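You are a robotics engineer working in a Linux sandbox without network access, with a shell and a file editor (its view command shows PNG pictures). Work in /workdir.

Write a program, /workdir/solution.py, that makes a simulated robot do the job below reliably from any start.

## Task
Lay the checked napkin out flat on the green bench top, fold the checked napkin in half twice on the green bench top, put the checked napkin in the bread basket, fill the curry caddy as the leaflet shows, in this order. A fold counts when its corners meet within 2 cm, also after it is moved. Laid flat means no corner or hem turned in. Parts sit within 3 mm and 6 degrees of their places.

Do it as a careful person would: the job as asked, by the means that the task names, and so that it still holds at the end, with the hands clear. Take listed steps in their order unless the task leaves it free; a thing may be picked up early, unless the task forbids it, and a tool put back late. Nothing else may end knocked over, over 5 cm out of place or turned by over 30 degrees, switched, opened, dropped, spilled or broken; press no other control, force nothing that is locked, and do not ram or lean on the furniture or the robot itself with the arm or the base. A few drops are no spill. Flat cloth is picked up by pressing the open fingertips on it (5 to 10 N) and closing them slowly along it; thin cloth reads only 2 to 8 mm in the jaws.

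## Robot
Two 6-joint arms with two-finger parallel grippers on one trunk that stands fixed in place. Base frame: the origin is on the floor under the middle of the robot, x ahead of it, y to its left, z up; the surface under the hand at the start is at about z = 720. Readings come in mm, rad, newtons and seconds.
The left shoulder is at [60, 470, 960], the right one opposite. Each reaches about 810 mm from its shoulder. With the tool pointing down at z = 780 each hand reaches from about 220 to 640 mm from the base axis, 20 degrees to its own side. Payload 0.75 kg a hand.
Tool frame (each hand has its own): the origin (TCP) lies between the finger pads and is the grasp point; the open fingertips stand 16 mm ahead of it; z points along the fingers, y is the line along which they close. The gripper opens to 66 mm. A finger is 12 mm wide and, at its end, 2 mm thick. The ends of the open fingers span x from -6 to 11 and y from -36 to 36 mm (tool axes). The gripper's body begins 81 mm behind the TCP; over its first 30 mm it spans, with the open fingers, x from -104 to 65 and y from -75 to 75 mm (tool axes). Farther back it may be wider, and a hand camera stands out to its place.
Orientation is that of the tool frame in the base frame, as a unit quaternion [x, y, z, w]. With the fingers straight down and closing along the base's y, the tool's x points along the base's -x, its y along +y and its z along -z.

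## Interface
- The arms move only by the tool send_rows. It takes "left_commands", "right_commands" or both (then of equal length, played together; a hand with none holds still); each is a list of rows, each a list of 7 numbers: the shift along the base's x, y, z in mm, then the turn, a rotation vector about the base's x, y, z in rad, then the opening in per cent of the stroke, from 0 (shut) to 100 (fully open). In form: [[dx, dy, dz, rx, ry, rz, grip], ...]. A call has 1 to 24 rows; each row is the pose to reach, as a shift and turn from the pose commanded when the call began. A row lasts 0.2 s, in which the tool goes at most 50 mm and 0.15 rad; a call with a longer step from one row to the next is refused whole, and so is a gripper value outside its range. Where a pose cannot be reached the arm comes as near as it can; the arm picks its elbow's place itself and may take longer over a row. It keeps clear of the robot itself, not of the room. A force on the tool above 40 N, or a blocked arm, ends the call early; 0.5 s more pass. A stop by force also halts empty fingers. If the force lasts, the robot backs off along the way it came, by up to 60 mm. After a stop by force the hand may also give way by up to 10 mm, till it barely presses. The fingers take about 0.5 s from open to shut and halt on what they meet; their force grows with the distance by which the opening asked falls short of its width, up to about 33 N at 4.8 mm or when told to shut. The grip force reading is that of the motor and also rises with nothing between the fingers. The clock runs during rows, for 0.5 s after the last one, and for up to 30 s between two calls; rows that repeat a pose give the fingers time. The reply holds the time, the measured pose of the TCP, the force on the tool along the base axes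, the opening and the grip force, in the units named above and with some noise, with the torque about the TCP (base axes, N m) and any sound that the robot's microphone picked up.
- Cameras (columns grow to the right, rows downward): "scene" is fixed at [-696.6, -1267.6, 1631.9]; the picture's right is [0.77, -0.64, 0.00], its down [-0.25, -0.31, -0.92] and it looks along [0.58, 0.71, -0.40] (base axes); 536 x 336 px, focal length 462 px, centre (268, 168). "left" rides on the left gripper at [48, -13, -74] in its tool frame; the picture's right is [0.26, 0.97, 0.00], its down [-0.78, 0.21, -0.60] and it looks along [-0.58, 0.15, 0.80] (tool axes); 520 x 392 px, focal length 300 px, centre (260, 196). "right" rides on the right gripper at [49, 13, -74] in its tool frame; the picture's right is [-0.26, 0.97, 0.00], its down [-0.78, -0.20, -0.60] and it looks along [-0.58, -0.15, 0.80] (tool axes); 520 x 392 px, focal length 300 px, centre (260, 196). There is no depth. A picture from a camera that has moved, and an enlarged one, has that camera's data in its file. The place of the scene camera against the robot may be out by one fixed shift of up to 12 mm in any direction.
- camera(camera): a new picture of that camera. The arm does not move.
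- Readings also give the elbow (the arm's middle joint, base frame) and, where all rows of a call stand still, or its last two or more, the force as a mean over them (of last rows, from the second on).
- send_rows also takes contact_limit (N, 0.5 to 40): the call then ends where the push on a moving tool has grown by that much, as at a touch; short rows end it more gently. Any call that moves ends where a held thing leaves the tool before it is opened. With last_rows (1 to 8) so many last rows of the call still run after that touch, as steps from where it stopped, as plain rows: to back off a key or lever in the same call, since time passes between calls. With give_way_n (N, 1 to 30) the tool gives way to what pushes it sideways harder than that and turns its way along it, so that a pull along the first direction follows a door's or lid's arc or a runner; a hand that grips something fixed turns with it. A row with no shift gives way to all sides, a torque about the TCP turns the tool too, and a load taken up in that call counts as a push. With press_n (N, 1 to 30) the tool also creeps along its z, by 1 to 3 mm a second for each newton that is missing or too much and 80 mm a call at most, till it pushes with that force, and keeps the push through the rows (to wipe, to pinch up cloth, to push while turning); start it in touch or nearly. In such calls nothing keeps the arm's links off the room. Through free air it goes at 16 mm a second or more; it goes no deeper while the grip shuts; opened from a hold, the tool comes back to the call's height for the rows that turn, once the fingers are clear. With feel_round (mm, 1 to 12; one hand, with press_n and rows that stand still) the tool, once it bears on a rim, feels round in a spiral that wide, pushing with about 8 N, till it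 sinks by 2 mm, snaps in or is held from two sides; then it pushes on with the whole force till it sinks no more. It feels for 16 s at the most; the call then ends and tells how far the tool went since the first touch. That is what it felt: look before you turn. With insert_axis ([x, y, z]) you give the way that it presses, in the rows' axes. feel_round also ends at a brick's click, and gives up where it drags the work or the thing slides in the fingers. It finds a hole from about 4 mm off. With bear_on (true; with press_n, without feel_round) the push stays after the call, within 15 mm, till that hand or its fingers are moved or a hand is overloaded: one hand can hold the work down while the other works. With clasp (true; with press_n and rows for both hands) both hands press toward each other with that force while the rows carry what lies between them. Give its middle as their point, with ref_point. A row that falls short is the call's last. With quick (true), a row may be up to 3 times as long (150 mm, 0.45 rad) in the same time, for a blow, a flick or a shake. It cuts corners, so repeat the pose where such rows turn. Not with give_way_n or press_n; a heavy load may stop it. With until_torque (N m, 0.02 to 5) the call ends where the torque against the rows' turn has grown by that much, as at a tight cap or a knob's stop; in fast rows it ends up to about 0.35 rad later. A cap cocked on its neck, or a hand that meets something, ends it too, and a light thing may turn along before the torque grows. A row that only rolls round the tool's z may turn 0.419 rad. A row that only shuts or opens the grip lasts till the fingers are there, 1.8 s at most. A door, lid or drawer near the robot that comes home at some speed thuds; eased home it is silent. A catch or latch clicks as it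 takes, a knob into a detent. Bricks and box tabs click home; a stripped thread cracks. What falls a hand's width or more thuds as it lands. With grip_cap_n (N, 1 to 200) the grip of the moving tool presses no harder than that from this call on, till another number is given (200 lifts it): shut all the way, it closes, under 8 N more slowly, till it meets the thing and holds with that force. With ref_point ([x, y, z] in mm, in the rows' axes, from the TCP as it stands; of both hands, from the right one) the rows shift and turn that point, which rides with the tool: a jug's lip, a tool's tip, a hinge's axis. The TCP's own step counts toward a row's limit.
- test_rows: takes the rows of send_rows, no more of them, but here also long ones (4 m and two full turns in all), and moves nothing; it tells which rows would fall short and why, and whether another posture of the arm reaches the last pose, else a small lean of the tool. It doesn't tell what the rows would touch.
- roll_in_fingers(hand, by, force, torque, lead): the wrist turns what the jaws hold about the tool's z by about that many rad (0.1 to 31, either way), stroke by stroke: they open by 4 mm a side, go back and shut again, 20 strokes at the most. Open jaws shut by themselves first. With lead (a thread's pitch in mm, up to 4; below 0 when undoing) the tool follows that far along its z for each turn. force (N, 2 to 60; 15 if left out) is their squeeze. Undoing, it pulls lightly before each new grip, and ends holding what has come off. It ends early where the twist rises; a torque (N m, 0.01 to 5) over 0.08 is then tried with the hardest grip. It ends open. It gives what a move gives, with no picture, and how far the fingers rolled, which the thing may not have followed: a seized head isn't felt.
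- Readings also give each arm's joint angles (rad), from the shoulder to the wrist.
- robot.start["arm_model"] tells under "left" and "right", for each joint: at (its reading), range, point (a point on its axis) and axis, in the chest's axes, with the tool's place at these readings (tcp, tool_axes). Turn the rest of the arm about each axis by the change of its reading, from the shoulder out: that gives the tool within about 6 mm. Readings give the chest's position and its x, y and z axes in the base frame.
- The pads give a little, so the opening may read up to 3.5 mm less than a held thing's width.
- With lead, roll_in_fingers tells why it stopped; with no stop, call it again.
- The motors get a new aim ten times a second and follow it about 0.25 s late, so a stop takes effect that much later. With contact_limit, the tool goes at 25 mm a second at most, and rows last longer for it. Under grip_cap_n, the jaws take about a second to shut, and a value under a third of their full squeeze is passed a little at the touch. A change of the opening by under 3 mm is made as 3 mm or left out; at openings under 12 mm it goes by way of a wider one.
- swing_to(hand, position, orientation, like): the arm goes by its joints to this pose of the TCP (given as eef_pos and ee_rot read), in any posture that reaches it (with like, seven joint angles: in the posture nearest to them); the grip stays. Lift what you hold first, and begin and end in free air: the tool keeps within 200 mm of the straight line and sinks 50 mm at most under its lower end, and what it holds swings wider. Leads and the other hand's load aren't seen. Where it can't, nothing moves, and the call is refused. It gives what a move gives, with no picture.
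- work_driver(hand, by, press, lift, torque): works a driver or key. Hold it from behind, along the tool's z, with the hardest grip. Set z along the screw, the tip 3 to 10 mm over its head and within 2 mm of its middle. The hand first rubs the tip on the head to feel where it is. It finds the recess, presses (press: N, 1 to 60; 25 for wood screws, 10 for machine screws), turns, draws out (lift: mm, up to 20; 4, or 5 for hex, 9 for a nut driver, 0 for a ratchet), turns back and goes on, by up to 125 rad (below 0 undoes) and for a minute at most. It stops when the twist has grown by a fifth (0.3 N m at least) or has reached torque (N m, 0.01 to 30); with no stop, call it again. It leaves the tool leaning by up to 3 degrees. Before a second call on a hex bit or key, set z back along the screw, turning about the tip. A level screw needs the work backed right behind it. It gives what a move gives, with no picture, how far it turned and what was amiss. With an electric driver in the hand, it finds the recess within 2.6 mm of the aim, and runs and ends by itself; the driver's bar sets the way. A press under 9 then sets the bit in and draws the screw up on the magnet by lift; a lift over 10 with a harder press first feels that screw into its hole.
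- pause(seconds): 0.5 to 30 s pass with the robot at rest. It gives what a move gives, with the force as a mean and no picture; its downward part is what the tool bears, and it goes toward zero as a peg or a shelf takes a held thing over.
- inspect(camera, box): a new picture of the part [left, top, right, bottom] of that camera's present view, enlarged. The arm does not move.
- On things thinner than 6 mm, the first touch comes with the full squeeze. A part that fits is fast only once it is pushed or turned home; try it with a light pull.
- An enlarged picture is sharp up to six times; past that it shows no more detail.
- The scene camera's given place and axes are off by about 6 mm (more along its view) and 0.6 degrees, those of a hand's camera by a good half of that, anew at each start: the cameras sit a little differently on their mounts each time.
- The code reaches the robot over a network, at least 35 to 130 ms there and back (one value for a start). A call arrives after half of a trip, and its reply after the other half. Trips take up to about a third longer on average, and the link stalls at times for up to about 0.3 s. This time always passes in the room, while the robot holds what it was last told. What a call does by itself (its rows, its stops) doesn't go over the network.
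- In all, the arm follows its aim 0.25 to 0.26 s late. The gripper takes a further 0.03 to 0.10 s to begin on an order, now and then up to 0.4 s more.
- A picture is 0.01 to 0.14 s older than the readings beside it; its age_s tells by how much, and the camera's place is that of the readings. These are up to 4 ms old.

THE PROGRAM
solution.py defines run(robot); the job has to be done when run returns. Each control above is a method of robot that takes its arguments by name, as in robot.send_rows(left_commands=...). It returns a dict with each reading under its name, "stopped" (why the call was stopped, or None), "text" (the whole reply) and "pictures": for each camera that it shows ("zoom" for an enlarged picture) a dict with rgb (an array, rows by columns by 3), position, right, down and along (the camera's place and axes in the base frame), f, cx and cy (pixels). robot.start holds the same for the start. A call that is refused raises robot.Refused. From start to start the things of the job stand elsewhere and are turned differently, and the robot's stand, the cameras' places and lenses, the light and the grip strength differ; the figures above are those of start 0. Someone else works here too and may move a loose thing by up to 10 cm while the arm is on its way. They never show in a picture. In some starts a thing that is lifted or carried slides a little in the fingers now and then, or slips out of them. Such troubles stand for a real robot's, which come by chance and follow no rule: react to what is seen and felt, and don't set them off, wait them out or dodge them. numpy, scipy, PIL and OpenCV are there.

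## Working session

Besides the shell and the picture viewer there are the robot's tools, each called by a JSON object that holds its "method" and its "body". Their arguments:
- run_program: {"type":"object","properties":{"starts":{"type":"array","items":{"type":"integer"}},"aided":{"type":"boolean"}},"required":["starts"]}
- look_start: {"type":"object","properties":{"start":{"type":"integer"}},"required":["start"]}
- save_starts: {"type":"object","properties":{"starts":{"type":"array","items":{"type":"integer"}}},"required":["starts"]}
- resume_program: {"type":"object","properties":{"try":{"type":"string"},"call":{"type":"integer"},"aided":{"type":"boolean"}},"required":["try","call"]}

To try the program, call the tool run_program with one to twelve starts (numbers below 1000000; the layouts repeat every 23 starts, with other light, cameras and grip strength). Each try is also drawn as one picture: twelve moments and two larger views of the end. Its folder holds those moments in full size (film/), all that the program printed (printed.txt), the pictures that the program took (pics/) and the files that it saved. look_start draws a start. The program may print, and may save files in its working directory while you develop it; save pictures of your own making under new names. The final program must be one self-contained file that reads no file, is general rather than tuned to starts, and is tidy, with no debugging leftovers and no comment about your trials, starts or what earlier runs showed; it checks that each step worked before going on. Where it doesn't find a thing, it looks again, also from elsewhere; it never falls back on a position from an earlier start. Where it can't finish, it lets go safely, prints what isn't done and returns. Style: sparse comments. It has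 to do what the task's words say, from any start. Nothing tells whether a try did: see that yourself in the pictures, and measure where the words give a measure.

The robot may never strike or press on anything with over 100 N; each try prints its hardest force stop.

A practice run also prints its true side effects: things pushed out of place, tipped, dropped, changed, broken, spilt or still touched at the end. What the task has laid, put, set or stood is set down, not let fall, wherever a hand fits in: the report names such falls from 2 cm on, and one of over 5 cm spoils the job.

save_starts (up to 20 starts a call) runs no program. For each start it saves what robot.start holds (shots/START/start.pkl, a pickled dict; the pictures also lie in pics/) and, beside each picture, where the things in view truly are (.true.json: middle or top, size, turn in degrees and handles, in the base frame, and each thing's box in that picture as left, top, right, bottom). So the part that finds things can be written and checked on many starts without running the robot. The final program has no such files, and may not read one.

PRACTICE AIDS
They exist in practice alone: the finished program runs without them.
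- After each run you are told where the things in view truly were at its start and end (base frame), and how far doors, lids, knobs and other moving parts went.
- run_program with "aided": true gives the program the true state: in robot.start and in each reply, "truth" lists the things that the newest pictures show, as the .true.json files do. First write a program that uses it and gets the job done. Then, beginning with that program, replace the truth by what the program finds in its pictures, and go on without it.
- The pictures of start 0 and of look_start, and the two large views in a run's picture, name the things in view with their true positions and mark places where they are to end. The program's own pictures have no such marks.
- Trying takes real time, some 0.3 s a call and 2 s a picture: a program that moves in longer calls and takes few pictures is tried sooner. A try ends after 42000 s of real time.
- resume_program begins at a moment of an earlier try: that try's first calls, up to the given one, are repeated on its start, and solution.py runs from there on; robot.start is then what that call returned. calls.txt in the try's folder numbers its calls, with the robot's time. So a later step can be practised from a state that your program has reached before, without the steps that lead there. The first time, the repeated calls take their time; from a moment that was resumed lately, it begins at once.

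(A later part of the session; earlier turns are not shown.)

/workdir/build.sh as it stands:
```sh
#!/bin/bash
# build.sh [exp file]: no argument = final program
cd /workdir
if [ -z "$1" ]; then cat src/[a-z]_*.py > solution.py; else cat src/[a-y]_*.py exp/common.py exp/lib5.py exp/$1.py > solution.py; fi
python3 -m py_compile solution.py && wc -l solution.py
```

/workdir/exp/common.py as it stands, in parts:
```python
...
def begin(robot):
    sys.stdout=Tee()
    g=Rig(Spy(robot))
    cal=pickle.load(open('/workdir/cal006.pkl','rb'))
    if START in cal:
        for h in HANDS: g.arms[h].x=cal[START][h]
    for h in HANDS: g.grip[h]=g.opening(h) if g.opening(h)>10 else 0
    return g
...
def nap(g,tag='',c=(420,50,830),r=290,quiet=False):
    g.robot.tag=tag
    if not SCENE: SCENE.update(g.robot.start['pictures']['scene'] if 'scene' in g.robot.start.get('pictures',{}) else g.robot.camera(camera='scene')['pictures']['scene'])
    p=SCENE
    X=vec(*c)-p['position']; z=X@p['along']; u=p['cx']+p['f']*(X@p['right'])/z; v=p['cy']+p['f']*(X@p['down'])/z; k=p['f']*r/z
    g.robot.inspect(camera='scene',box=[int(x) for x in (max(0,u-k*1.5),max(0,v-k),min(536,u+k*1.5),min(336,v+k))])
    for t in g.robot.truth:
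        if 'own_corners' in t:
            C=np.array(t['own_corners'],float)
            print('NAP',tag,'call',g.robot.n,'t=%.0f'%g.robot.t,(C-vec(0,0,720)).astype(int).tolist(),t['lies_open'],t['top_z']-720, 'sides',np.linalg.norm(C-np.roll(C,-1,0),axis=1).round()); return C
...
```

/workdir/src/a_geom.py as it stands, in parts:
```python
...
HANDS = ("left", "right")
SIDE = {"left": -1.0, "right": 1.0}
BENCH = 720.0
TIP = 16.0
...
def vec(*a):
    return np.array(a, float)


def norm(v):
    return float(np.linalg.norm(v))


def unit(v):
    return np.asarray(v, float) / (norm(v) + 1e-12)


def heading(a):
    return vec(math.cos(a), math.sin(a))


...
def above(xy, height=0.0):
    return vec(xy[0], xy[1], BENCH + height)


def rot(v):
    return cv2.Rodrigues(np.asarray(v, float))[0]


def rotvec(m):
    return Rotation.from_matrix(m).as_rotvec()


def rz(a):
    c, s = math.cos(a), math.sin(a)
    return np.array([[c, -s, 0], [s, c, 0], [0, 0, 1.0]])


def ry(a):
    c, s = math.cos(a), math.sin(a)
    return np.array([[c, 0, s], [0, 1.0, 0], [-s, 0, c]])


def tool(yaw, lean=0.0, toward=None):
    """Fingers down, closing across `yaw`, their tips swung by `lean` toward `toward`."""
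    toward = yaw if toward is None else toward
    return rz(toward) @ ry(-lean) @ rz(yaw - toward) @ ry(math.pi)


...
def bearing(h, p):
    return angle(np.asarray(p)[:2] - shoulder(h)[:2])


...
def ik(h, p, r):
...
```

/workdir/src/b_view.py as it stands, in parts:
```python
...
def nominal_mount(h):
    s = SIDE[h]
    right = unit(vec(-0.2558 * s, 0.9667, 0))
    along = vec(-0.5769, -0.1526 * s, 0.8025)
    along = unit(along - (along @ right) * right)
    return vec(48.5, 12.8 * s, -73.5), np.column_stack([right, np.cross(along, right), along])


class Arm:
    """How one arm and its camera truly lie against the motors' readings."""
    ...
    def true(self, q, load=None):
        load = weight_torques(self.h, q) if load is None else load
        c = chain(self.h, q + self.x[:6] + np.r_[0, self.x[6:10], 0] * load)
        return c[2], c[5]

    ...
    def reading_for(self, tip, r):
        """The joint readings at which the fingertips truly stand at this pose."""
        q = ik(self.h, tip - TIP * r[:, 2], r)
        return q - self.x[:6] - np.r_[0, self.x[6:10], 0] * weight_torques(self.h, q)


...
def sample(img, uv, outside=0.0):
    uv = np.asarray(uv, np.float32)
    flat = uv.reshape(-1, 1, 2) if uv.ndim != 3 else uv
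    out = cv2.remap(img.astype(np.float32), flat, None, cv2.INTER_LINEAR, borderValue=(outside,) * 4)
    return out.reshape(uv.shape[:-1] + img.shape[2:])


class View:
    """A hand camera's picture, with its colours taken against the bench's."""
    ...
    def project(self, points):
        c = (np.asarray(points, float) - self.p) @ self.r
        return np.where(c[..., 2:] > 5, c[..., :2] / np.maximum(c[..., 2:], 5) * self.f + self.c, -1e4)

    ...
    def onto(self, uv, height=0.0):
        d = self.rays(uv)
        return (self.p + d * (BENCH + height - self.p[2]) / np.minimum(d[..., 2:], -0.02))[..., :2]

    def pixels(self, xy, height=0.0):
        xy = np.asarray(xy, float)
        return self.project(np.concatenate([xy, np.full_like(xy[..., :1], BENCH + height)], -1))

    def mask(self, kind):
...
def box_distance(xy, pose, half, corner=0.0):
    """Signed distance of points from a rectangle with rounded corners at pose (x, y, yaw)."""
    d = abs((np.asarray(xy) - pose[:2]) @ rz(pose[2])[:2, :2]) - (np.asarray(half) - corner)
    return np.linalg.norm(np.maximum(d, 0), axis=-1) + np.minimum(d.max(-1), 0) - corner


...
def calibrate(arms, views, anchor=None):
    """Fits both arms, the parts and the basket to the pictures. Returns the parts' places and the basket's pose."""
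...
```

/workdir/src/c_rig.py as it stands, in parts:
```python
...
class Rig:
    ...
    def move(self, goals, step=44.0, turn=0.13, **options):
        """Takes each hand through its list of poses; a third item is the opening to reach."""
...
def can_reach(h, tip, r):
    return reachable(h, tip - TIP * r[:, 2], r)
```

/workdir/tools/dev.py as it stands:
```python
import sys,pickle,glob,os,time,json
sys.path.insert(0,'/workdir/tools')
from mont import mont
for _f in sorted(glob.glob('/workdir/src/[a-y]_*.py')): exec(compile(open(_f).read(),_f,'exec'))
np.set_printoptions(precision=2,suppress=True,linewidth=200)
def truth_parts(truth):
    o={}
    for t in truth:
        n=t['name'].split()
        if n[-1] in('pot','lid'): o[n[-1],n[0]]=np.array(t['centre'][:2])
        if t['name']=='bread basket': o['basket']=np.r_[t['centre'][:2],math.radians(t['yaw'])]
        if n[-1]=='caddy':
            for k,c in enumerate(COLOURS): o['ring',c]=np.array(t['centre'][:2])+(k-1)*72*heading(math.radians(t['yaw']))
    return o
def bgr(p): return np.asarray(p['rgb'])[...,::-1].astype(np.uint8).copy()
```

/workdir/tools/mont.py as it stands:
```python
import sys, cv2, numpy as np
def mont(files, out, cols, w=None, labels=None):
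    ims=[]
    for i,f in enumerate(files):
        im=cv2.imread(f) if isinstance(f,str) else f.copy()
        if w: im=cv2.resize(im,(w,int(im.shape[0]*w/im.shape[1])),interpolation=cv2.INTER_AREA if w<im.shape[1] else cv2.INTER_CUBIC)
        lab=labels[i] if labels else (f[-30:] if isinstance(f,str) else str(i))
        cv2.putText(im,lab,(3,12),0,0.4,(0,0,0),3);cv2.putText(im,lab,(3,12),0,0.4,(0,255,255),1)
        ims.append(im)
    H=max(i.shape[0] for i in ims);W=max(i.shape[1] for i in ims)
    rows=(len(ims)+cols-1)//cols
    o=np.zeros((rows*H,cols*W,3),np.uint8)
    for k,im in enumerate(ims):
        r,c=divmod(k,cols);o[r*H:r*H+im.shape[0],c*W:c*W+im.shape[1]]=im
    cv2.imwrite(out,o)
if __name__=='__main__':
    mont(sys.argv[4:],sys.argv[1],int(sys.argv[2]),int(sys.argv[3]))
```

View /workdir/view/a.png

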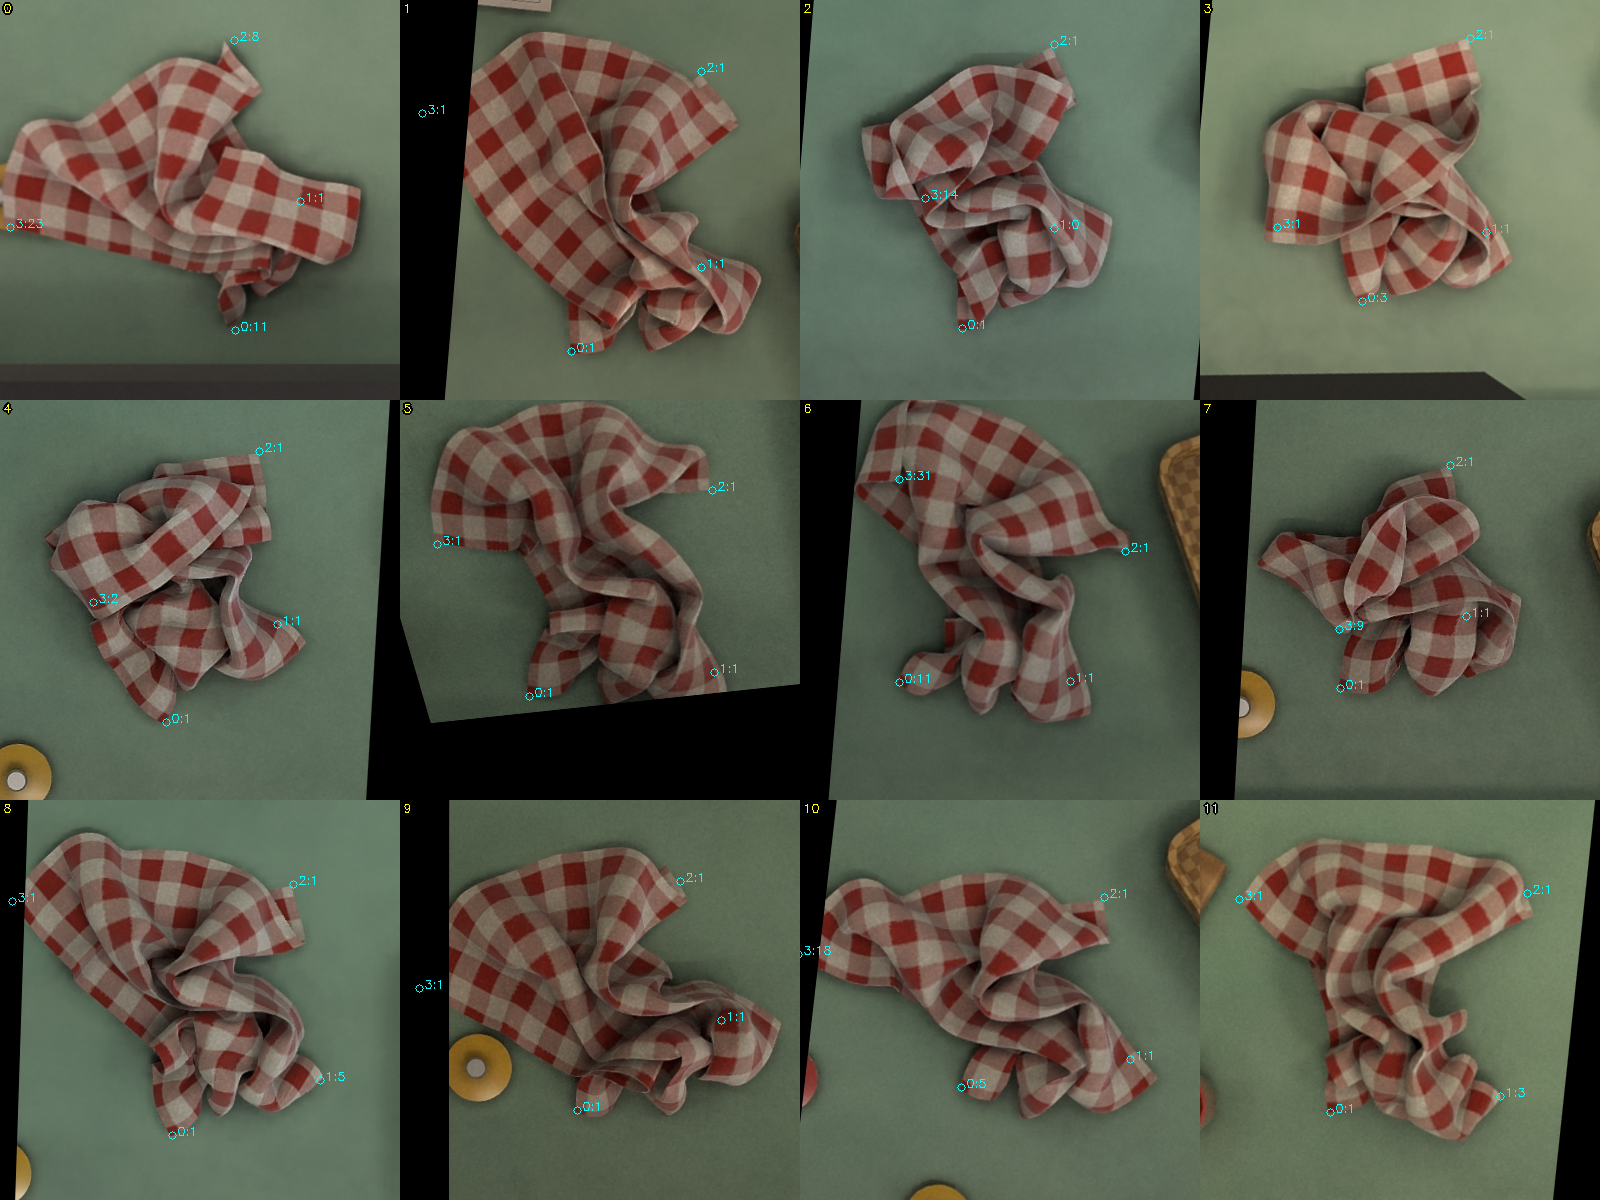

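```bash
cd /workdir && python3 - <<'E'
import sys,re; sys.path.insert(0,'tools')
from dev import *
for s in (0,2,3,5,8,9,11):
    M=[];D=[]
    for f in glob.glob(f'runs/0*_start{s}/log.pkl'):
        if f[5:8]<'008': continue
        for p in pickle.load(open(f,'rb')):
            for t in p.get('truth') or []:
                if 'own_corners' in t:
                    C=np.array(t['own_corners']); M.append(np.linalg.norm(C-np.roll(C,-1,0),axis=1)); D.append(np.linalg.norm(C[:2]-C[2:],axis=1))
    print(s,np.max(M,0).round(),np.max(D,0).round())
cal=pickle.load(open('cal006.pkl','rb'))
ims=[];lab=[]
for s,tag in ((8,'state1'),(9,'state1'),(3,'state1')):
    L=pickle.load(open(f'runs/009_start{s}/log.pkl','rb')); a=Arm('left'); a.x=cal[s]['left']
    p=[p for p in L if p['cam']=='left' and p['f']>301 and p['tag']==tag][0]
    v=View(a,p); C=np.array([t for t in p['truth'] if 'own_corners' in t][0]['own_corners']); c=C[:,:2].mean(0)
    G=np.dstack(np.meshgrid(np.arange(-200,200,.75),np.arange(-200,200,.75))); xy=np.dstack([c[0]-G[...,1],c[1]-G[...,0]])
    im=sample(bgr(p),v.pixels(xy,1)).astype(np.uint8)
    for i,k in enumerate(C):
        q=v.onto(v.project(k),1); u=(int((c[1]-q[1]+200)/.75),int((c[0]-q[0]+200)/.75)); cv2.circle(im,u,4,(255,255,0),1); cv2.putText(im,f'{i}:{k[2]-720:.0f}',(u[0]+5,u[1]),0,.4,(255,255,0))
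    A=sample(v.a,v.pixels(xy,1)); m=sample(v.mask('napkin'),v.pixels(xy,1))>.9; A=(A-A[m].mean())*m
    F=abs(np.fft.rfft2(A,(4096,4096))); fy,fx=np.meshgrid(np.fft.fftfreq(4096,.75),np.fft.rfftfreq(4096,.75),indexing='ij'); f=np.hypot(fx,fy); F*=(f>1/45)&(f<1/25)
    for _ in range(2):
        i=np.unravel_index(F.argmax(),F.shape); print(s,'period',1/f[i],math.degrees(math.atan2(fy[i],fx[i]))); F*=abs(fx*fx[i]+fy*fy[i])/f[i]<0.5/33
    ims.append(im); lab.append(str(s))
mont(ims,'view/a.png',3,533,lab)
E
```

```text
0 [106. 155. 223. 218.] [238. 220.]
2 [319. 226. 298. 270.] [365. 373.]
3 [302. 293. 333. 331.] [434. 349.]
5 [261. 261. 287. 300.] [378. 378.]
8 [330. 330. 322. 325.] [470. 442.]
9 [211. 257. 291. 298.] [242. 405.]
11 [315. 307. 305. 298.] [423. 382.]
8 period 35.310344827586206 90.0
8 period 34.48204554966472 2.573359463176823
9 period 36.68599120837876 -49.844000375080675
9 period 33.65274699478799 47.219655553197896
3 period 34.32670079273963 -71.76750891929619
3 period 34.080780056078076 17.429862817667832
```

View /workdir/view/a.png

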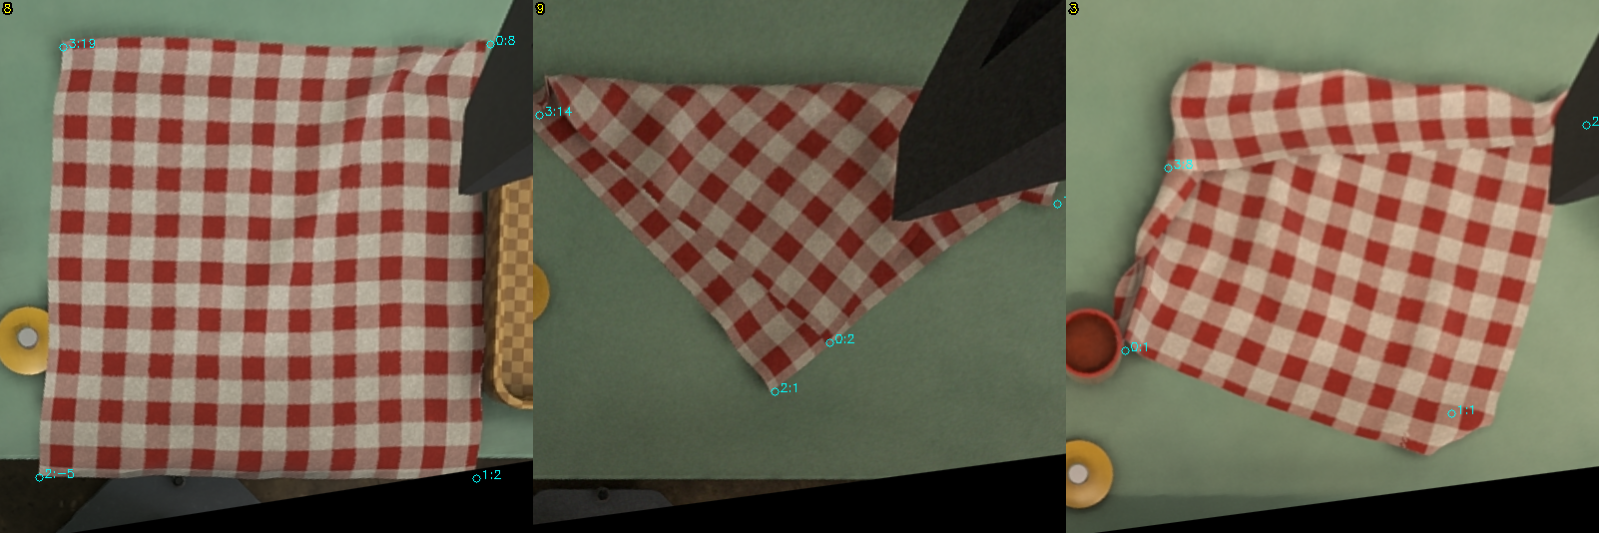

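```bash
cd /workdir
cat > tools/evcal.py <<'E'
import sys; sys.path.insert(0,'/workdir/tools')
from dev import *
cal=pickle.load(open('/workdir/cal006.pkl','rb'))
for s in range(int(sys.argv[1]),12,int(sys.argv[2])):
    L=pickle.load(open(f'/workdir/runs/006_start{s}/log.pkl','rb')); arms={h:Arm(h) for h in HANDS}
    t=time.time(); V=[View(arms[p['cam']],p) for p in L if p['cam']!='scene' and p['f']<301]
    parts,b=calibrate(arms,V); t=time.time()-t
    T={}
    for p in L: T.update(truth_parts(p['truth'] or []))
    e=np.array([parts[k]-T[k] for k in parts]); out=f'{s} t={t:.0f} n={len(parts)} parts mean {e.mean(0).round(1)} sd {e.std(0).round(1)} basket {(b[:2]-T["basket"][:2]).round(1)}'
    for h in HANDS:
        ref=Arm(h); ref.x=cal[s][h]; E=[]
        for xy in ((300,0),(420,-100*SIDE[h]),(540,-130*SIDE[h])):
            r=tool(SIDE[h]*1.57); q=arms[h].reading_for(above(xy),r); p,rr=ref.true(q); E.append(np.r_[p+TIP*rr[:,2]-above(xy),np.degrees(rotvec(rr@r.T))])
        out+=f' {h[0]} {np.mean(E,0).round(1)}'
    print(out)
E
(python3 tools/evcal.py 0 2 & python3 tools/evcal.py 1 2; wait) | sort -n
python3 - <<'E'
import sys; sys.path.insert(0,'/workdir/tools')
from dev import *
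for s in range(23):
    T={}
    for f in glob.glob(f'/workdir/shots/{s}/pics/*.true.json'):
        j=json.load(open(f)); j=j if isinstance(j,list) else j.get('things',j)
        for t in j: T[t['name']]=t
    def outline(t,hx,hy,cr=0):
        P=np.array([d for u in np.linspace(-1,1,15) for d in ((u*(hx-cr),hy),(u*(hx-cr),-hy),(hx,u*(hy-cr)),(-hx,u*(hy-cr)))]); return np.array(t['centre'][:2])+P@rz(math.radians(t['yaw']))[:2,:2].T
    B=outline(T['bread basket'],113,113,15); K=outline(T['curry caddy'],110,38) if 'curry caddy' in T else np.array([[999,999]])
    bt=T['green bench top']; edge=(bt.get('top') or bt['centre'])[0]-340
    best=max(((min(box_distance(np.vstack([B,K]),vec(x,y,a),165).min(),x-165*(abs(math.cos(a))+abs(math.sin(a)))-edge+20),x,y,a) for x in range(380,450,10) for y in range(-30,130,5) for a in (0,)))
    print(s,'edge',edge,'best clear %.0f at'%best[0],best[1:3],'basket ymax %.0f'%B[:,1].max(),'caddy ymin %.0f at x %.0f'%(K[:,1].min(),K[K[:,1].argmin(),0]), 'basket',T['bread basket']['centre'][:2],T['bread basket']['yaw'])
E
```

```text
0 t=7 n=8 parts mean [-4.3  2.3] sd [1.1 0.8] basket [-4.7  3.2] l [ 2.  -1.7 -2.1 -0.1  0.1  0. ] r [ 1.1 -1.6 -1.5 -0.3 -0.2 -0. ]
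1 t=7 n=9 parts mean [-2.4 -0.3] sd [1.  0.6] basket [1.  1.6] l [ 1.6  0.9 -2.1  0.2  0.1 -0. ] r [ 0.7 -1.7 -0.   0.2 -0.1 -0.3]
2 t=6 n=9 parts mean [0.6 0.9] sd [0.7 0.8] basket [2.5 2.6] l [-0.9  0.1 -0.8  0.1  0.1  0.1] r [-1.  -0.7 -0.1 -0.  -0.1 -0.2]
3 t=7 n=9 parts mean [-3.7  2.8] sd [1.6 1.2] basket [3.7 6.5] l [-0.8 -2.4 -5.2  0.3  0.3 -0.3] r [-0.  -3.   3.7  0.2 -0.1 -0.8]
4 t=9 n=9 parts mean [-2.1  0.9] sd [1.  0.7] basket [-0.   1.7] l [ 0.4 -0.4 -2.5  0.1  0.2  0. ] r [ 0.1 -1.   0.7  0.  -0.1 -0.1]
5 t=9 n=9 parts mean [ 8.3 -3.2] sd [2.  1.4] basket [ 0.3 -4.6] l [-2.   3.4  1.8  0.3  0.1  1. ] r [-2.1  3.3 -1.1  0.1 -0.1  0.8]
6 t=7 n=9 parts mean [ 2.7 -3.3] sd [0.8 1.6] basket [ 1.1 -1.5] l [ 1.6  5.  -2.8  0.4  0.3  0.8] r [-0.2  0.9 -0.5  0.1 -0.1  0.3]
7 t=7 n=9 parts mean [ 4.7 -3.3] sd [1.2 1.3] basket [ 1.9 -3. ] l [-1.2  2.9  0.5  0.4  0.1  0.4] r [-1.7  2.1  0.6  0.2 -0.   0.4]
8 t=10 n=9 parts mean [ 3.9 -1. ] sd [1.  0.7] basket [ 6.  -0.3] l [-2.4  1.1  1.1  0.3  0.1 -0. ] r [-2.2  0.2  2.4  0.3 -0.2 -0. ]
9 t=8 n=9 parts mean [6.3 3.4] sd [0.9 0.4] basket [11.6  6. ] l [-6.3 -4.2  3.3 -0.  -0.  -0.3] r [-4.9 -0.5  1.4 -0.1  0.7 -0.9]
10 t=8 n=9 parts mean [-6.1  1.5] sd [1.2 0.9] basket [-0.4  3.4] l [ 1.7 -0.3 -5.3  0.3  0.1 -0.6] r [ 2.9 -3.1  0.1  0.1 -0.1 -0.5]
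11 t=9 n=9 parts mean [-10.8   2.9] sd [1.6 1.3] basket [-4.7  4.2] l [ 4.5 -1.9 -4.8 -0.2  0.1 -0.3] r [ 5.  -4.7  0.6  0.1 -0.2 -0.6]
0 edge 150.0 best clear 53 at (440, 90) basket ymax -133 caddy ymin 308 at x 421 basket [432.0, -257.0] -83.0
1 edge 250.0 best clear 22 at (440, 80) basket ymax -107 caddy ymin 269 at x 513 basket [425.0, -248.0] -69.0
2 edge 200.0 best clear 64 at (440, 125) basket ymax -104 caddy ymin 472 at x 622 basket [484.0, -252.0] -122.0Traceback (most recent call last):
  File "<stdin>", line 10, in <module>
KeyError: 'bread basket'
```

```bash
cd /workdir && python3 - <<'E'
import sys; sys.path.insert(0,'/workdir/tools')
from dev import *
W={}
for s in range(23):
    T={}
    for f in glob.glob(f'/workdir/shots/{s}/pics/*.true.json'):
        j=json.load(open(f)); j=j if isinstance(j,list) else j.get('things',j)
        for t in j: T[t['name']]=t
    def outline(t,hx,hy,cr=0):
        P=np.array([d for u in np.linspace(-1,1,15) for d in ((u*(hx-cr),hy),(u*(hx-cr),-hy),(hx,u*(hy-cr)),(-hx,u*(hy-cr)))]); return np.array((t.get('centre') or t['top'])[:2])+P@rz(math.radians(t['yaw']))[:2,:2].T
    bk=T.get('bread basket') or T.get('roti basket'); 
    if bk is None: print(s,list(T)); continue
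    B=outline(bk,113,113,15); K=outline(T['curry caddy'],110,38) if 'curry caddy' in T else np.array([[999,999]])
    bt=T['green bench top']; edge=(bt.get('top') or bt['centre'])[0]-340
    best=max(((min(box_distance(np.vstack([B,K]),vec(x,y,a),165).min(),40)-.03*abs(y-20)-.03*(x-400),x,y,a) for x in range(int(max(390,edge+175)),450,10) for y in range(-30,130,5) for a in (0,)))
    lf=[t for k,t in T.items() if 'leaf' in k]
    print(s,'edge %.0f'%edge,'clear %.0f at'%box_distance(np.vstack([B,K]),vec(best[1],best[2],0),165).min(),best[1:3],'| basket ymax %.0f'%B[:,1].max(),[int(x) for x in (bk.get('centre') or bk['top'])[:2]],int(bk['yaw']),'| caddy ymin %.0f at x %.0f'%(K[:,1].min(),K[K[:,1].argmin(),0]),[int(x) for x in T['curry caddy']['centre'][:2]],int(T['curry caddy']['yaw']), [(t.get('centre'),t.get('yaw')) for t in lf])
E
```

```text
0 edge 150 clear 43 at (390, 75) | basket ymax -133 [432, -257] -83 | caddy ymin 308 at x 421 [389, 420] -93 [([673.0, 330.0, 853.0], -97.0)]
1 edge 250 clear 22 at (425, 80) | basket ymax -107 [425, -248] -69 | caddy ymin 269 at x 513 [535, 383] -82 []
2 edge 200 clear 44 at (390, 105) | basket ymax -104 [484, -252] -122 | caddy ymin 472 at x 622 [513, 512] -1 []
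3 edge 200 clear 41 at (390, 25) | basket ymax -181 [477, -330] -125 | caddy ymin 318 at x 611 [522, 393] 159 [([770.0, 332.0, 853.0], -90.0)]
4 edge 250 clear 44 at (425, 65) | basket ymax -144 [416, -272] -80 | caddy ymin 276 at x 552 [546, 392] 112 []
5 edge 150 clear 16 at (390, 85) | basket ymax -96 [413, -223] -81 | caddy ymin 268 at x 347 [385, 378] -90 [([690.0, 278.0, 853.0], -90.0)]Traceback (most recent call last):
  File "<stdin>", line 14, in <module>
KeyError: 'green bench top'
```

```bash
cd /workdir && cat > tools/layouts.py <<'E'
import sys; sys.path.insert(0,'/workdir/tools')
from dev import *
def layout(s):
    T={}
    for f in glob.glob(f'/workdir/shots/{s}/pics/*.true.json')+glob.glob(f'/workdir/shots/{s+23}/pics/*.true.json'):
        j=json.load(open(f)); j=j if isinstance(j,list) else j.get('things',j)
        for t in j: T[t['name']]=t
    if s<12:
        for p in pickle.load(open(f'/workdir/runs/006_start{s}/log.pkl','rb')):
            for t in p['truth'] or []: T[t['name']]=t
    return T
def mid(t): return np.array((t.get('centre') or t['top'])[:2])
def outline(t,hx,hy,cr=0):
    P=np.array([d for u in np.linspace(-1,1,15) for d in ((u*(hx-cr),hy),(u*(hx-cr),-hy),(hx,u*(hy-cr)),(-hx,u*(hy-cr)))]); return mid(t)+P@rz(math.radians(t['yaw']))[:2,:2].T
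if __name__=='__main__':
  for s in range(23):
    T=layout(s); bk=T.get('bread basket') or T.get('roti basket')
    B=outline(bk,113,113,15); K=outline(T['curry caddy'],110,38) if 'curry caddy' in T else np.array([[999,999]])
    bt=T.get('green bench top'); edge=mid(bt)[0]-340 if bt else 199
    best=max(((min(box_distance(np.vstack([B,K]),vec(x,y,a),165).min(),40)-.03*abs(y-20)-.03*(x-400),x,y,a) for x in range(int(max(390,edge+175)),450,10) for y in range(-30,130,5) for a in (0,)))
    lf=[t for k,t in T.items() if 'leaf' in k]
    print(s,'edge %.0f'%edge,'clear %.0f at'%box_distance(np.vstack([B,K]),vec(best[1],best[2],0),165).min(),best[1:3],'| bk ymax %.0f'%B[:,1].max(),mid(bk),int(bk['yaw']),'| cad ymin %.0f at x %.0f'%(K[:,1].min(),K[K[:,1].argmin(),0]), [(mid(t),t.get('yaw')) for t in lf][:1])
E
python3 tools/layouts.py | sed 's/array//g'
```

```text
0 edge 150 clear 43 at (390, 75) | bk ymax -133 [ 432. -257.] -83 | cad ymin 308 at x 421 [(([673., 330.]), -97.0)]
1 edge 250 clear 22 at (425, 80) | bk ymax -107 [ 425. -248.] -69 | cad ymin 269 at x 513 [(([763., 271.]), -95.0)]
2 edge 200 clear 44 at (390, 105) | bk ymax -104 [ 484. -252.] -122 | cad ymin 472 at x 622 [(([771., 406.]), -89.0)]
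3 edge 200 clear 41 at (390, 25) | bk ymax -181 [ 477. -330.] -125 | cad ymin 318 at x 611 [(([770., 332.]), -90.0)]
4 edge 250 clear 44 at (425, 65) | bk ymax -144 [ 416. -272.] -80 | cad ymin 276 at x 552 [(([745., 408.]), -92.0)]
5 edge 150 clear 16 at (390, 85) | bk ymax -96 [ 413. -223.] -81 | cad ymin 268 at x 347 [(([690., 278.]), -90.0)]
6 edge 200 clear 11 at (390, 125) | bk ymax -51 [ 441. -190.] -71 | cad ymin 324 at x 478 [(([715., 391.]), -96.0)]
7 edge 200 clear -36 at (390, 40) | bk ymax -92 [ 369. -233.] -68 | cad ymin 155 at x 585 [(([762., 353.]), -87.0)]
8 edge 250 clear 15 at (425, 65) | bk ymax -117 [ 385. -232.] -89 | cad ymin 245 at x 485 []
9 edge 250 clear 41 at (425, 25) | bk ymax -181 [ 529. -328.] -121 | cad ymin 268 at x 447 [(([743., 388.]), -95.0)]
10 edge 250 clear -29 at (425, 80) | bk ymax -57 [ 521. -205.] -56 | cad ymin 216 at x 541 [(([735., 288.]), -93.0)]
11 edge 200 clear 15 at (390, 25) | bk ymax -158 [ 445. -289.] -78 | cad ymin 205 at x 541 [(([775., 372.]), -90.0)]
12 edge 200 clear 40 at (390, 70) | bk ymax -135 [ 380. -258.] -84 | cad ymin 284 at x 513 [(([723., 375.]), -86.0)]
13 edge 250 clear 42 at (425, 45) | bk ymax -162 [ 504. -293.] -102 | cad ymin 373 at x 505 []
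14 edge 200 clear 42 at (390, 90) | bk ymax -117 [ 435. -245.] -100 | cad ymin 310 at x 564 []
15 edge 250 clear 41 at (425, 30) | bk ymax -176 [ 391. -292.] -92 | cad ymin 320 at x 594 []
16 edge 250 clear 41 at (425, 105) | bk ymax -101 [ 384. -219.] -87 | cad ymin 334 at x 551 [(([763., 362.]), -90.0)]
17 edge 250 clear 9 at (425, 100) | bk ymax -77 [ 422. -222.] -116 | cad ymin 274 at x 491 [(([734., 331.]), -84.0)]
18 edge 250 clear 29 at (425, 125) | bk ymax -69 [ 410. -184.] -91 | cad ymin 383 at x 639 []
19 edge 250 clear 44 at (425, 20) | bk ymax -189 [ 471. -312.] -96 | cad ymin 240 at x 500 []
20 edge 200 clear 40 at (390, 110) | bk ymax -95 [ 452. -231.] -106 | cad ymin 329 at x 500 [(([764., 380.]), -87.0)]
21 edge 250 clear 40 at (425, 80) | bk ymax -125 [ 405. -251.] -82 | cad ymin 354 at x 444 [(([755., 383.]), -96.0)]
22 edge 250 clear 8 at (425, 50) | bk ymax -124 [ 434. -269.] -64 | cad ymin 221 at x 596 []
```

```bash
cd /workdir && cat > /tmp/fm.py <<'E'
import sys; sys.path.insert(0,'/workdir/tools')
from dev import *
from layouts import layout,mid
cal=pickle.load(open('/workdir/cal006.pkl','rb'))
MAP=np.dstack(np.meshgrid(np.arange(120,800,4.),np.arange(-600,800,4.),indexing='ij'))
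ims=[];lab=[]
for s in (0,1,5,7,8,10):
    L=pickle.load(open(f'/workdir/runs/006_start{s}/log.pkl','rb')); arms={h:Arm(h) for h in HANDS}
    for h in HANDS: arms[h].x=cal[s][h]
    V=[View(arms[p['cam']],p) for p in L if p['cam']!='scene' and p['f']<301]
    seen=np.zeros(MAP.shape[:2]); free=seen.copy(); col=np.zeros(MAP.shape[:2]+(3,)); w=seen.copy()
    for v in V:
        uv=v.pixels(MAP); st=np.linalg.norm(MAP-v.p[:2],axis=2)/(v.p[2]-BENCH); ok=(sample(v.free,uv)>.99)&(st<1.3)
        seen+=ok; free+=ok&(sample(v.mask('bench'),uv)>.9); k=ok/(.1+st)**4; col+=k[...,None]*sample(v.rgb,uv); w+=k
    col/=w[...,None]+1e-9
    im=np.vstack([col[::-1,::-1,::-1],np.dstack([(seen==0)*255,(free>0)*255,(free>=2)*255])[::-1,::-1]]).astype(np.uint8)
    ims.append(cv2.resize(im,None,fx=1.5,fy=1.5)); lab.append(str(s)); print(s,mid(layout(s)['green bench top']))
mont(ims,'/workdir/view/a.png',3,525,lab)
E
python3 /tmp/fm.py
```

```text
0 [490.  63.]
1 [590.  63.]
5 [490.  63.]
7 [540.  63.]
8 [590.  63.]
10 [590.  63.]
```

View /workdir/view/a.png

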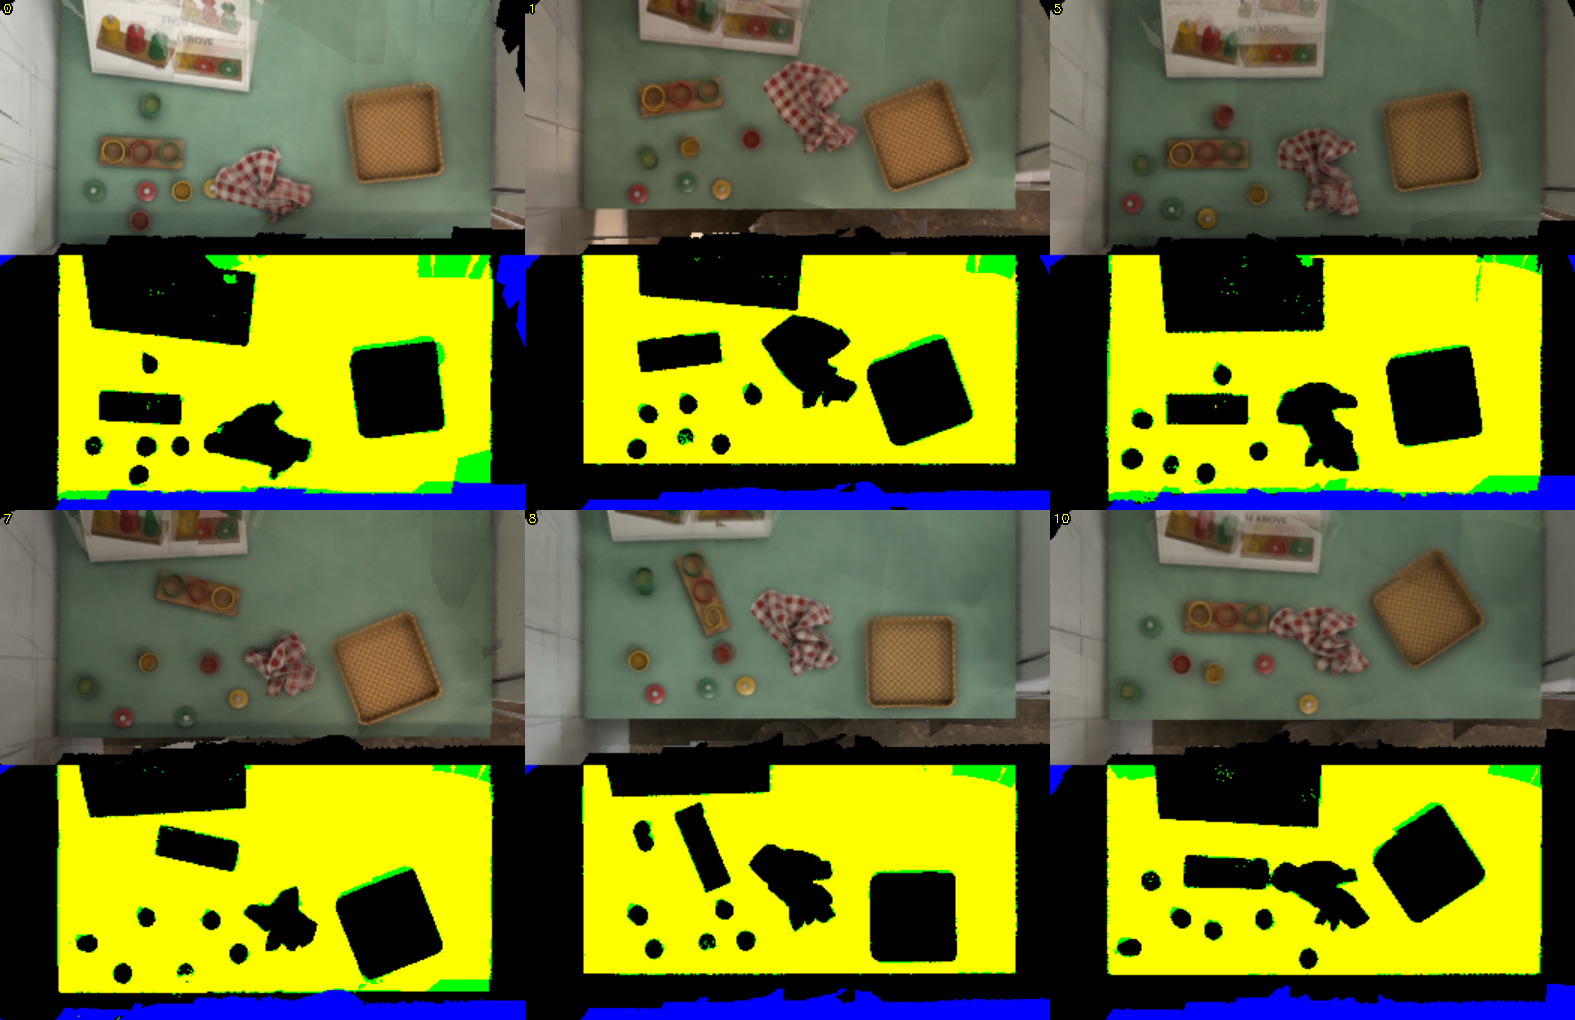

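```bash
cd /workdir && cat > exp/e9.py <<'E'
import re
def body(g):
    g.move({'left':[(vec(400,380,900),tool(0))],'right':[(vec(400,-380,900),tool(0))]})
    h='left'; p0=np.array(g.read[h+'_eef_pos']); r0=Rotation.from_quat(g.read[h+'_ee_rot']).as_matrix(); shown=0
    for y in (0,160,330,470,560):
      for name,r in (('y0',tool(0)),('y-90',tool(-1.57)),('y90',tool(1.57)),('y-90 t+.5',ry(-.5)@tool(-1.57)),('y0 l-.3',tool(0,-.3))):
        out=[]
        for z in (5,60,150):
            xs=np.arange(380,140,-10.)
            rows=[[*map(float,vec(x,y,720+z)-TIP*r[:,2]-p0),*map(float,rotvec(r@r0.T)),100] for x in xs]
            t=g.robot.test_rows(left_commands=rows)['text']
            if shown<2 and y==160: print(t[:700]); shown+=1
            m=[(int(a),b) for a,b in re.findall(r'row (\d+): ([^;)]*)',t)]
            out.append((int(xs[m[0][0]-1]),m[0][1][-22:]) if m else None)
        print(y,name,out)
E
./build.sh e9
```

```text
836 solution.py
```

{"method": "run_program", "body": {"starts": [0]}}

```text
start 0: the program ran to its end; ended at 6 s after 76 calls; force stops 0; side effects: none; picture: runs/016_start0/film.png
truly, at the start (base frame, mm): checked napkin middle [293.0, 69.0, 738.0], its own corners [[197.0, 65.0, 731.0], [293.0, 20.0, 721.0], [413.0, 67.0, 728.0], [273.0, 223.0, 743.0]], 27% lying open; green bench top top [490.0, 63.0, 720.0], turned -90.0 degrees; roti basket top [432.0, -257.0, 724.0], turned -83.0 degrees; curry caddy middle [389.0, 420.0, 732.0], turned -93.0 degrees; yellow dhal pot middle [288.0, 315.0, 741.0], turned 100.0 degrees; green chutney pot middle [504.0, 396.0, 741.0], turned 67.0 degrees; green pot lid middle [288.0, 542.0, 732.0], turned -163.0 degrees; bread basket middle [432.0, -257.0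, 737.0], turned -83.0 degrees; leaflet middle [673.0, 330.0, 853.0], turned -97.0 degrees
truly, at the end (base frame, mm): checked napkin middle [293.0, 69.0, 738.0], its own corners [[197.0, 65.0, 731.0], [293.0, 20.0, 721.0], [413.0, 67.0, 728.0], [273.0, 223.0, 743.0]], 27% lying open; green bench top top [490.0, 63.0, 720.0], turned -90.0 degrees; roti basket top [432.0, -257.0, 724.0], turned -83.0 degrees; curry caddy middle [389.0, 420.0, 732.0], turned -93.0 degrees; yellow dhal pot middle [288.0, 315.0, 741.0], turned 100.0 degrees; green chutney pot middle [504.0, 396.0, 741.0], turned 67.0 degrees; green pot lid middle [288.0, 542.0, 732.0], turned -163.0 degrees; bread basket middle [432.0, -257.0, 737.0], turned -83.0 degrees; leaflet middle [673.0, 330.0, 853.0], turned -97.0 degrees; desk fan middle [555.0, -788.0, 1049.0], turned -70.0 degrees; desk fan speed dial middle [489.0, -812.0, 897.0], turned to 0.0 degrees (shut 0.0, open 120.0)
truly, parts that move: desk fan speed dial turns from 0 (shut) to 120 (open) degrees: 0 at the start, 0 to 0 on the way, 0 at the end
```

```bash
cd /workdir && cut -c1-420 runs/016_start0/log.txt
```

```text
0 y0 [(230, " meet the robot's body"), (180, " meet the robot's body"), None]
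0 y-90 [(240, " meet the robot's body"), (220, " meet the robot's body"), None]
0 y90 [(240, " meet the robot's body"), (220, " meet the robot's body"), None]
0 y-90 t+.5 [(290, " meet the robot's body"), (280, " meet the robot's body"), None]
0 y0 l-.3 [(380, ' (1 is at the shoulder'), (380, ' (1 is at the shoulder'), (380, 'the arm is stretched')]
left hand would fall short: row 16, 17, 18, 19, 20, 21, 22, 23, 24 (row 16: the arm would meet the robot's body; short by 10.0 mm and 0.0 rad; no clear posture reaches the last pose from here)
left hand would fall short: row 21, 22, 23, 24 (row 21: the arm would meet the robot's body; short by 12.0 mm and 0.0 rad; no clear posture reaches the last pose from here)
160 y0 [(230, " meet the robot's body"), (180, " meet the robot's body"), None]
160 y-90 [(240, " meet the robot's body"), (220, " meet the robot's body"), None]
160 y90 [(240, " meet the robot's body"), (220, " meet the robot's body"), None]
160 y-90 t+.5 [(290, " meet the robot's body"), (280, " meet the robot's body"), None]
160 y0 l-.3 [(200, " meet the robot's body"), (170, " meet the robot's body"), None]
330 y0 [(230, " meet the robot's body"), (180, " meet the robot's body"), None]
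330 y-90 [(240, " meet the robot's body"), (220, " meet the robot's body"), None]
330 y90 [(240, " meet the robot's body"), (220, " meet the robot's body"), None]
330 y-90 t+.5 [(290, " meet the robot's body"), (280, " meet the robot's body"), None]
330 y0 l-.3 [(200, " meet the robot's body"), (170, " meet the robot's body"), None]
470 y0 [(230, " meet the robot's body"), (220, " meet the robot's body"), (170, " meet the robot's body")]
470 y-90 [(240, " meet the robot's body"), (230, " meet the robot's body"), (190, " meet the robot's body")]
470 y90 [(240, " meet the robot's body"), (230, " meet the robot's body"), (190, " meet the robot's body")]
470 y-90 t+.5 [(380, 'pose from this posture'), (280, " meet the robot's body"), (230, " meet the robot's body")]
470 y0 l-.3 [(200, " meet the robot's body"), (180, " meet the robot's body"), (160, " meet the robot's body")]
560 y0 [(230, " meet the robot's body"), (200, " meet the robot's body"), (160, " meet the robot's body")]
560 y-90 [(240, " meet the robot's body"), (220, " meet the robot's body"), (160, " meet the robot's body")]
560 y90 [(240, " meet the robot's body"), (220, " meet the robot's body"), (170, " meet the robot's body")]
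560 y-90 t+.5 [(380, 'pose from this posture'), (380, ' (1 is at the shoulder'), (210, " meet the robot's body")]
560 y0 l-.3 [(200, " meet the robot's body"), (170, " meet the robot's body"), (160, " meet the robot's body")]
```

```bash
cd /workdir && cat > /tmp/vp.py <<'E'
import sys; sys.path.insert(0,'/workdir/tools')
from dev import *
L=pickle.load(open('/workdir/runs/006_start3/log.pkl','rb')); a=Arm('left')
V=[View(a,p) for p in L if p['cam']=='left' and p['f']<301]; free=(np.mean([v.free for v in V],0)>.5).astype(np.float32)
h='left'; shift,turn=nominal_mount(h)
for xy in (vec(400,40),vec(425,-10)):
  sq=np.array([above(xy+vec(i,j)) for i in np.linspace(-185,185,15) for j in np.linspace(-185,185,15)])
  for height in (450,500,550,600,650):
    res=[]
    for px in ((250,130),(250,160),(240,200),(230,240)):
      ray=turn@unit(vec((px[0]-260)/300,(px[1]-196)/300,1))
      for back in (0,.1,.2,.3,.4,.5):
       for db in (-.6,0,.6):
        eye=above(xy-heading(bearing(h,xy)+db)*back*height,height); sight=unit(above(xy)-eye)
        for yaw in np.arange(-3.0,2.0,.2):
            r=tool(yaw); ax=np.cross(r@ray,sight); r=rot(unit(ax)*math.asin(norm(ax)))@r; tip=eye-r@shift+TIP*r[:,2]
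            if can_reach(h,tip,r):
                c=(sq-eye)@(r@turn); uv=c[:,:2]/c[:,2:]*300+vec(260,196); res.append((round(float(sample(free,uv).mean()),2),back,db,px,round(yaw,1),ik(h,tip-TIP*r[:,2],r).round(1)))
    for mb in (.1,.3,.5):
        R=[r for r in res if r[1]<=mb]
        if R: print(xy,height,max(R,key=lambda r:r[0]-.05*r[1]-.01*abs(r[4]+.8)))
E
python3 /tmp/vp.py | sed 's/np.float64//g; s/array//'
```

```text
[400.  40.] 450 (0.91, 0, -0.6, (250, 160), (1.4), ([0.8, 0.4, 1.1, 0.4, 1.3, 2.1]))
[400.  40.] 450 (0.94, 0.3, -0.6, (250, 160), (0.0), ([0.5, 0.6, 0.8, 0.6, 2. , 0.6]))
[400.  40.] 450 (0.97, 0.4, -0.6, (250, 160), (0.2), ([0.4, 0.4, 1.1, 0.7, 1.9, 0.5]))
[400.  40.] 500 (0.96, 0.1, -0.6, (230, 240), (1.4), ([0.6, 0.2, 1.3, 0.8, 1.2, 1.9]))
[400.  40.] 500 (0.99, 0.3, 0, (230, 240), (1.4), ([ 0.6, -0.2,  1.8,  0.9,  1. ,  1.5]))
[400.  40.] 500 (1.0, 0.4, 0, (230, 240), (1.4), ([ 0.6, -0.3,  2. ,  1. ,  1. ,  1.4]))
[400.  40.] 550 (0.99, 0.1, -0.6, (230, 240), (1.6), ([0.7, 0.2, 1.2, 0.6, 1.1, 2.2]))
[400.  40.] 550 (0.99, 0.3, 0, (250, 130), (0.0), ([0.7, 0.3, 0.7, 0.4, 2.1, 0.8]))
[400.  40.] 550 (1.0, 0.5, 0.6, (250, 130), (-0.2), ([1.2, 0.1, 0.9, 0. , 2. , 1. ]))
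[400.  40.] 600 (1.0, 0.1, -0.6, (240, 200), (1.6), ([0.7, 0.3, 0.8, 0.5, 1.5, 2.4]))
[400.  40.] 600 (1.0, 0.1, -0.6, (240, 200), (1.6), ([0.7, 0.3, 0.8, 0.5, 1.5, 2.4]))
[400.  40.] 600 (1.0, 0.4, 0, (250, 130), (0.0), ([0.6, 0.1, 0.9, 0.4, 2.1, 0.7]))
[400.  40.] 650 (1.0, 0.1, 0, (230, 240), (1.6), ([0.7, 0.2, 0.7, 0.5, 1.4, 2.4]))
[400.  40.] 650 (1.0, 0.2, 0, (230, 240), (1.0), ([0.6, 0.2, 0.7, 0.9, 1.8, 1.8]))
[400.  40.] 650 (1.0, 0.2, 0, (230, 240), (1.0), ([0.6, 0.2, 0.7, 0.9, 1.8, 1.8]))
[425. -10.] 450 (0.91, 0.1, -0.6, (250, 160), (1.6), ([0.8, 0.4, 1.1, 0.4, 1.2, 2.3]))
[425. -10.] 450 (0.94, 0.3, 0, (250, 160), (0.0), ([0.7, 0.6, 0.7, 0.5, 1.9, 0.7]))
[425. -10.] 450 (0.97, 0.4, -0.6, (250, 160), (0.2), ([0.5, 0.6, 0.7, 0.7, 1.9, 0.7]))
[425. -10.] 500 (0.96, 0.1, -0.6, (230, 240), (1.4), ([0.7, 0.4, 1. , 0.7, 1.2, 2. ]))
[425. -10.] 500 (0.99, 0.3, 0, (230, 240), (1.4), ([ 0.7, -0. ,  1.6,  0.9,  1. ,  1.6]))
[425. -10.] 500 (1.0, 0.4, 0, (230, 240), (1.4), ([ 0.6, -0.2,  1.8,  1. ,  0.9,  1.4]))
[425. -10.] 550 (0.99, 0.1, -0.6, (230, 240), (1.6), ([0.7, 0.4, 0.9, 0.6, 1.2, 2.3]))
[425. -10.] 550 (1.0, 0.3, -0.6, (230, 240), (-3.0), ([ 1. ,  0.3,  0.9, -0.6,  1.5, -1.9]))
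[425. -10.] 550 (1.0, 0.5, 0, (250, 130), (0.0), ([0.7, 0. , 1.2, 0.4, 1.8, 0.6]))
[425. -10.] 600 (1.0, 0.1, 0, (230, 240), (1.6), ([0.8, 0.4, 0.7, 0.5, 1.3, 2.4]))
[425. -10.] 600 (1.0, 0.1, 0, (230, 240), (1.6), ([0.8, 0.4, 0.7, 0.5, 1.3, 2.4]))
[425. -10.] 600 (1.0, 0.1, 0, (230, 240), (1.6), ([0.8, 0.4, 0.7, 0.5, 1.3, 2.4]))
[425. -10.] 650 (1.0, 0.2, 0, (240, 200), (1.4), ([0.7, 0.3, 0.6, 0.5, 1.6, 2.2]))
[425. -10.] 650 (1.0, 0.2, 0, (240, 200), (1.4), ([0.7, 0.3, 0.6, 0.5, 1.6, 2.2]))
```

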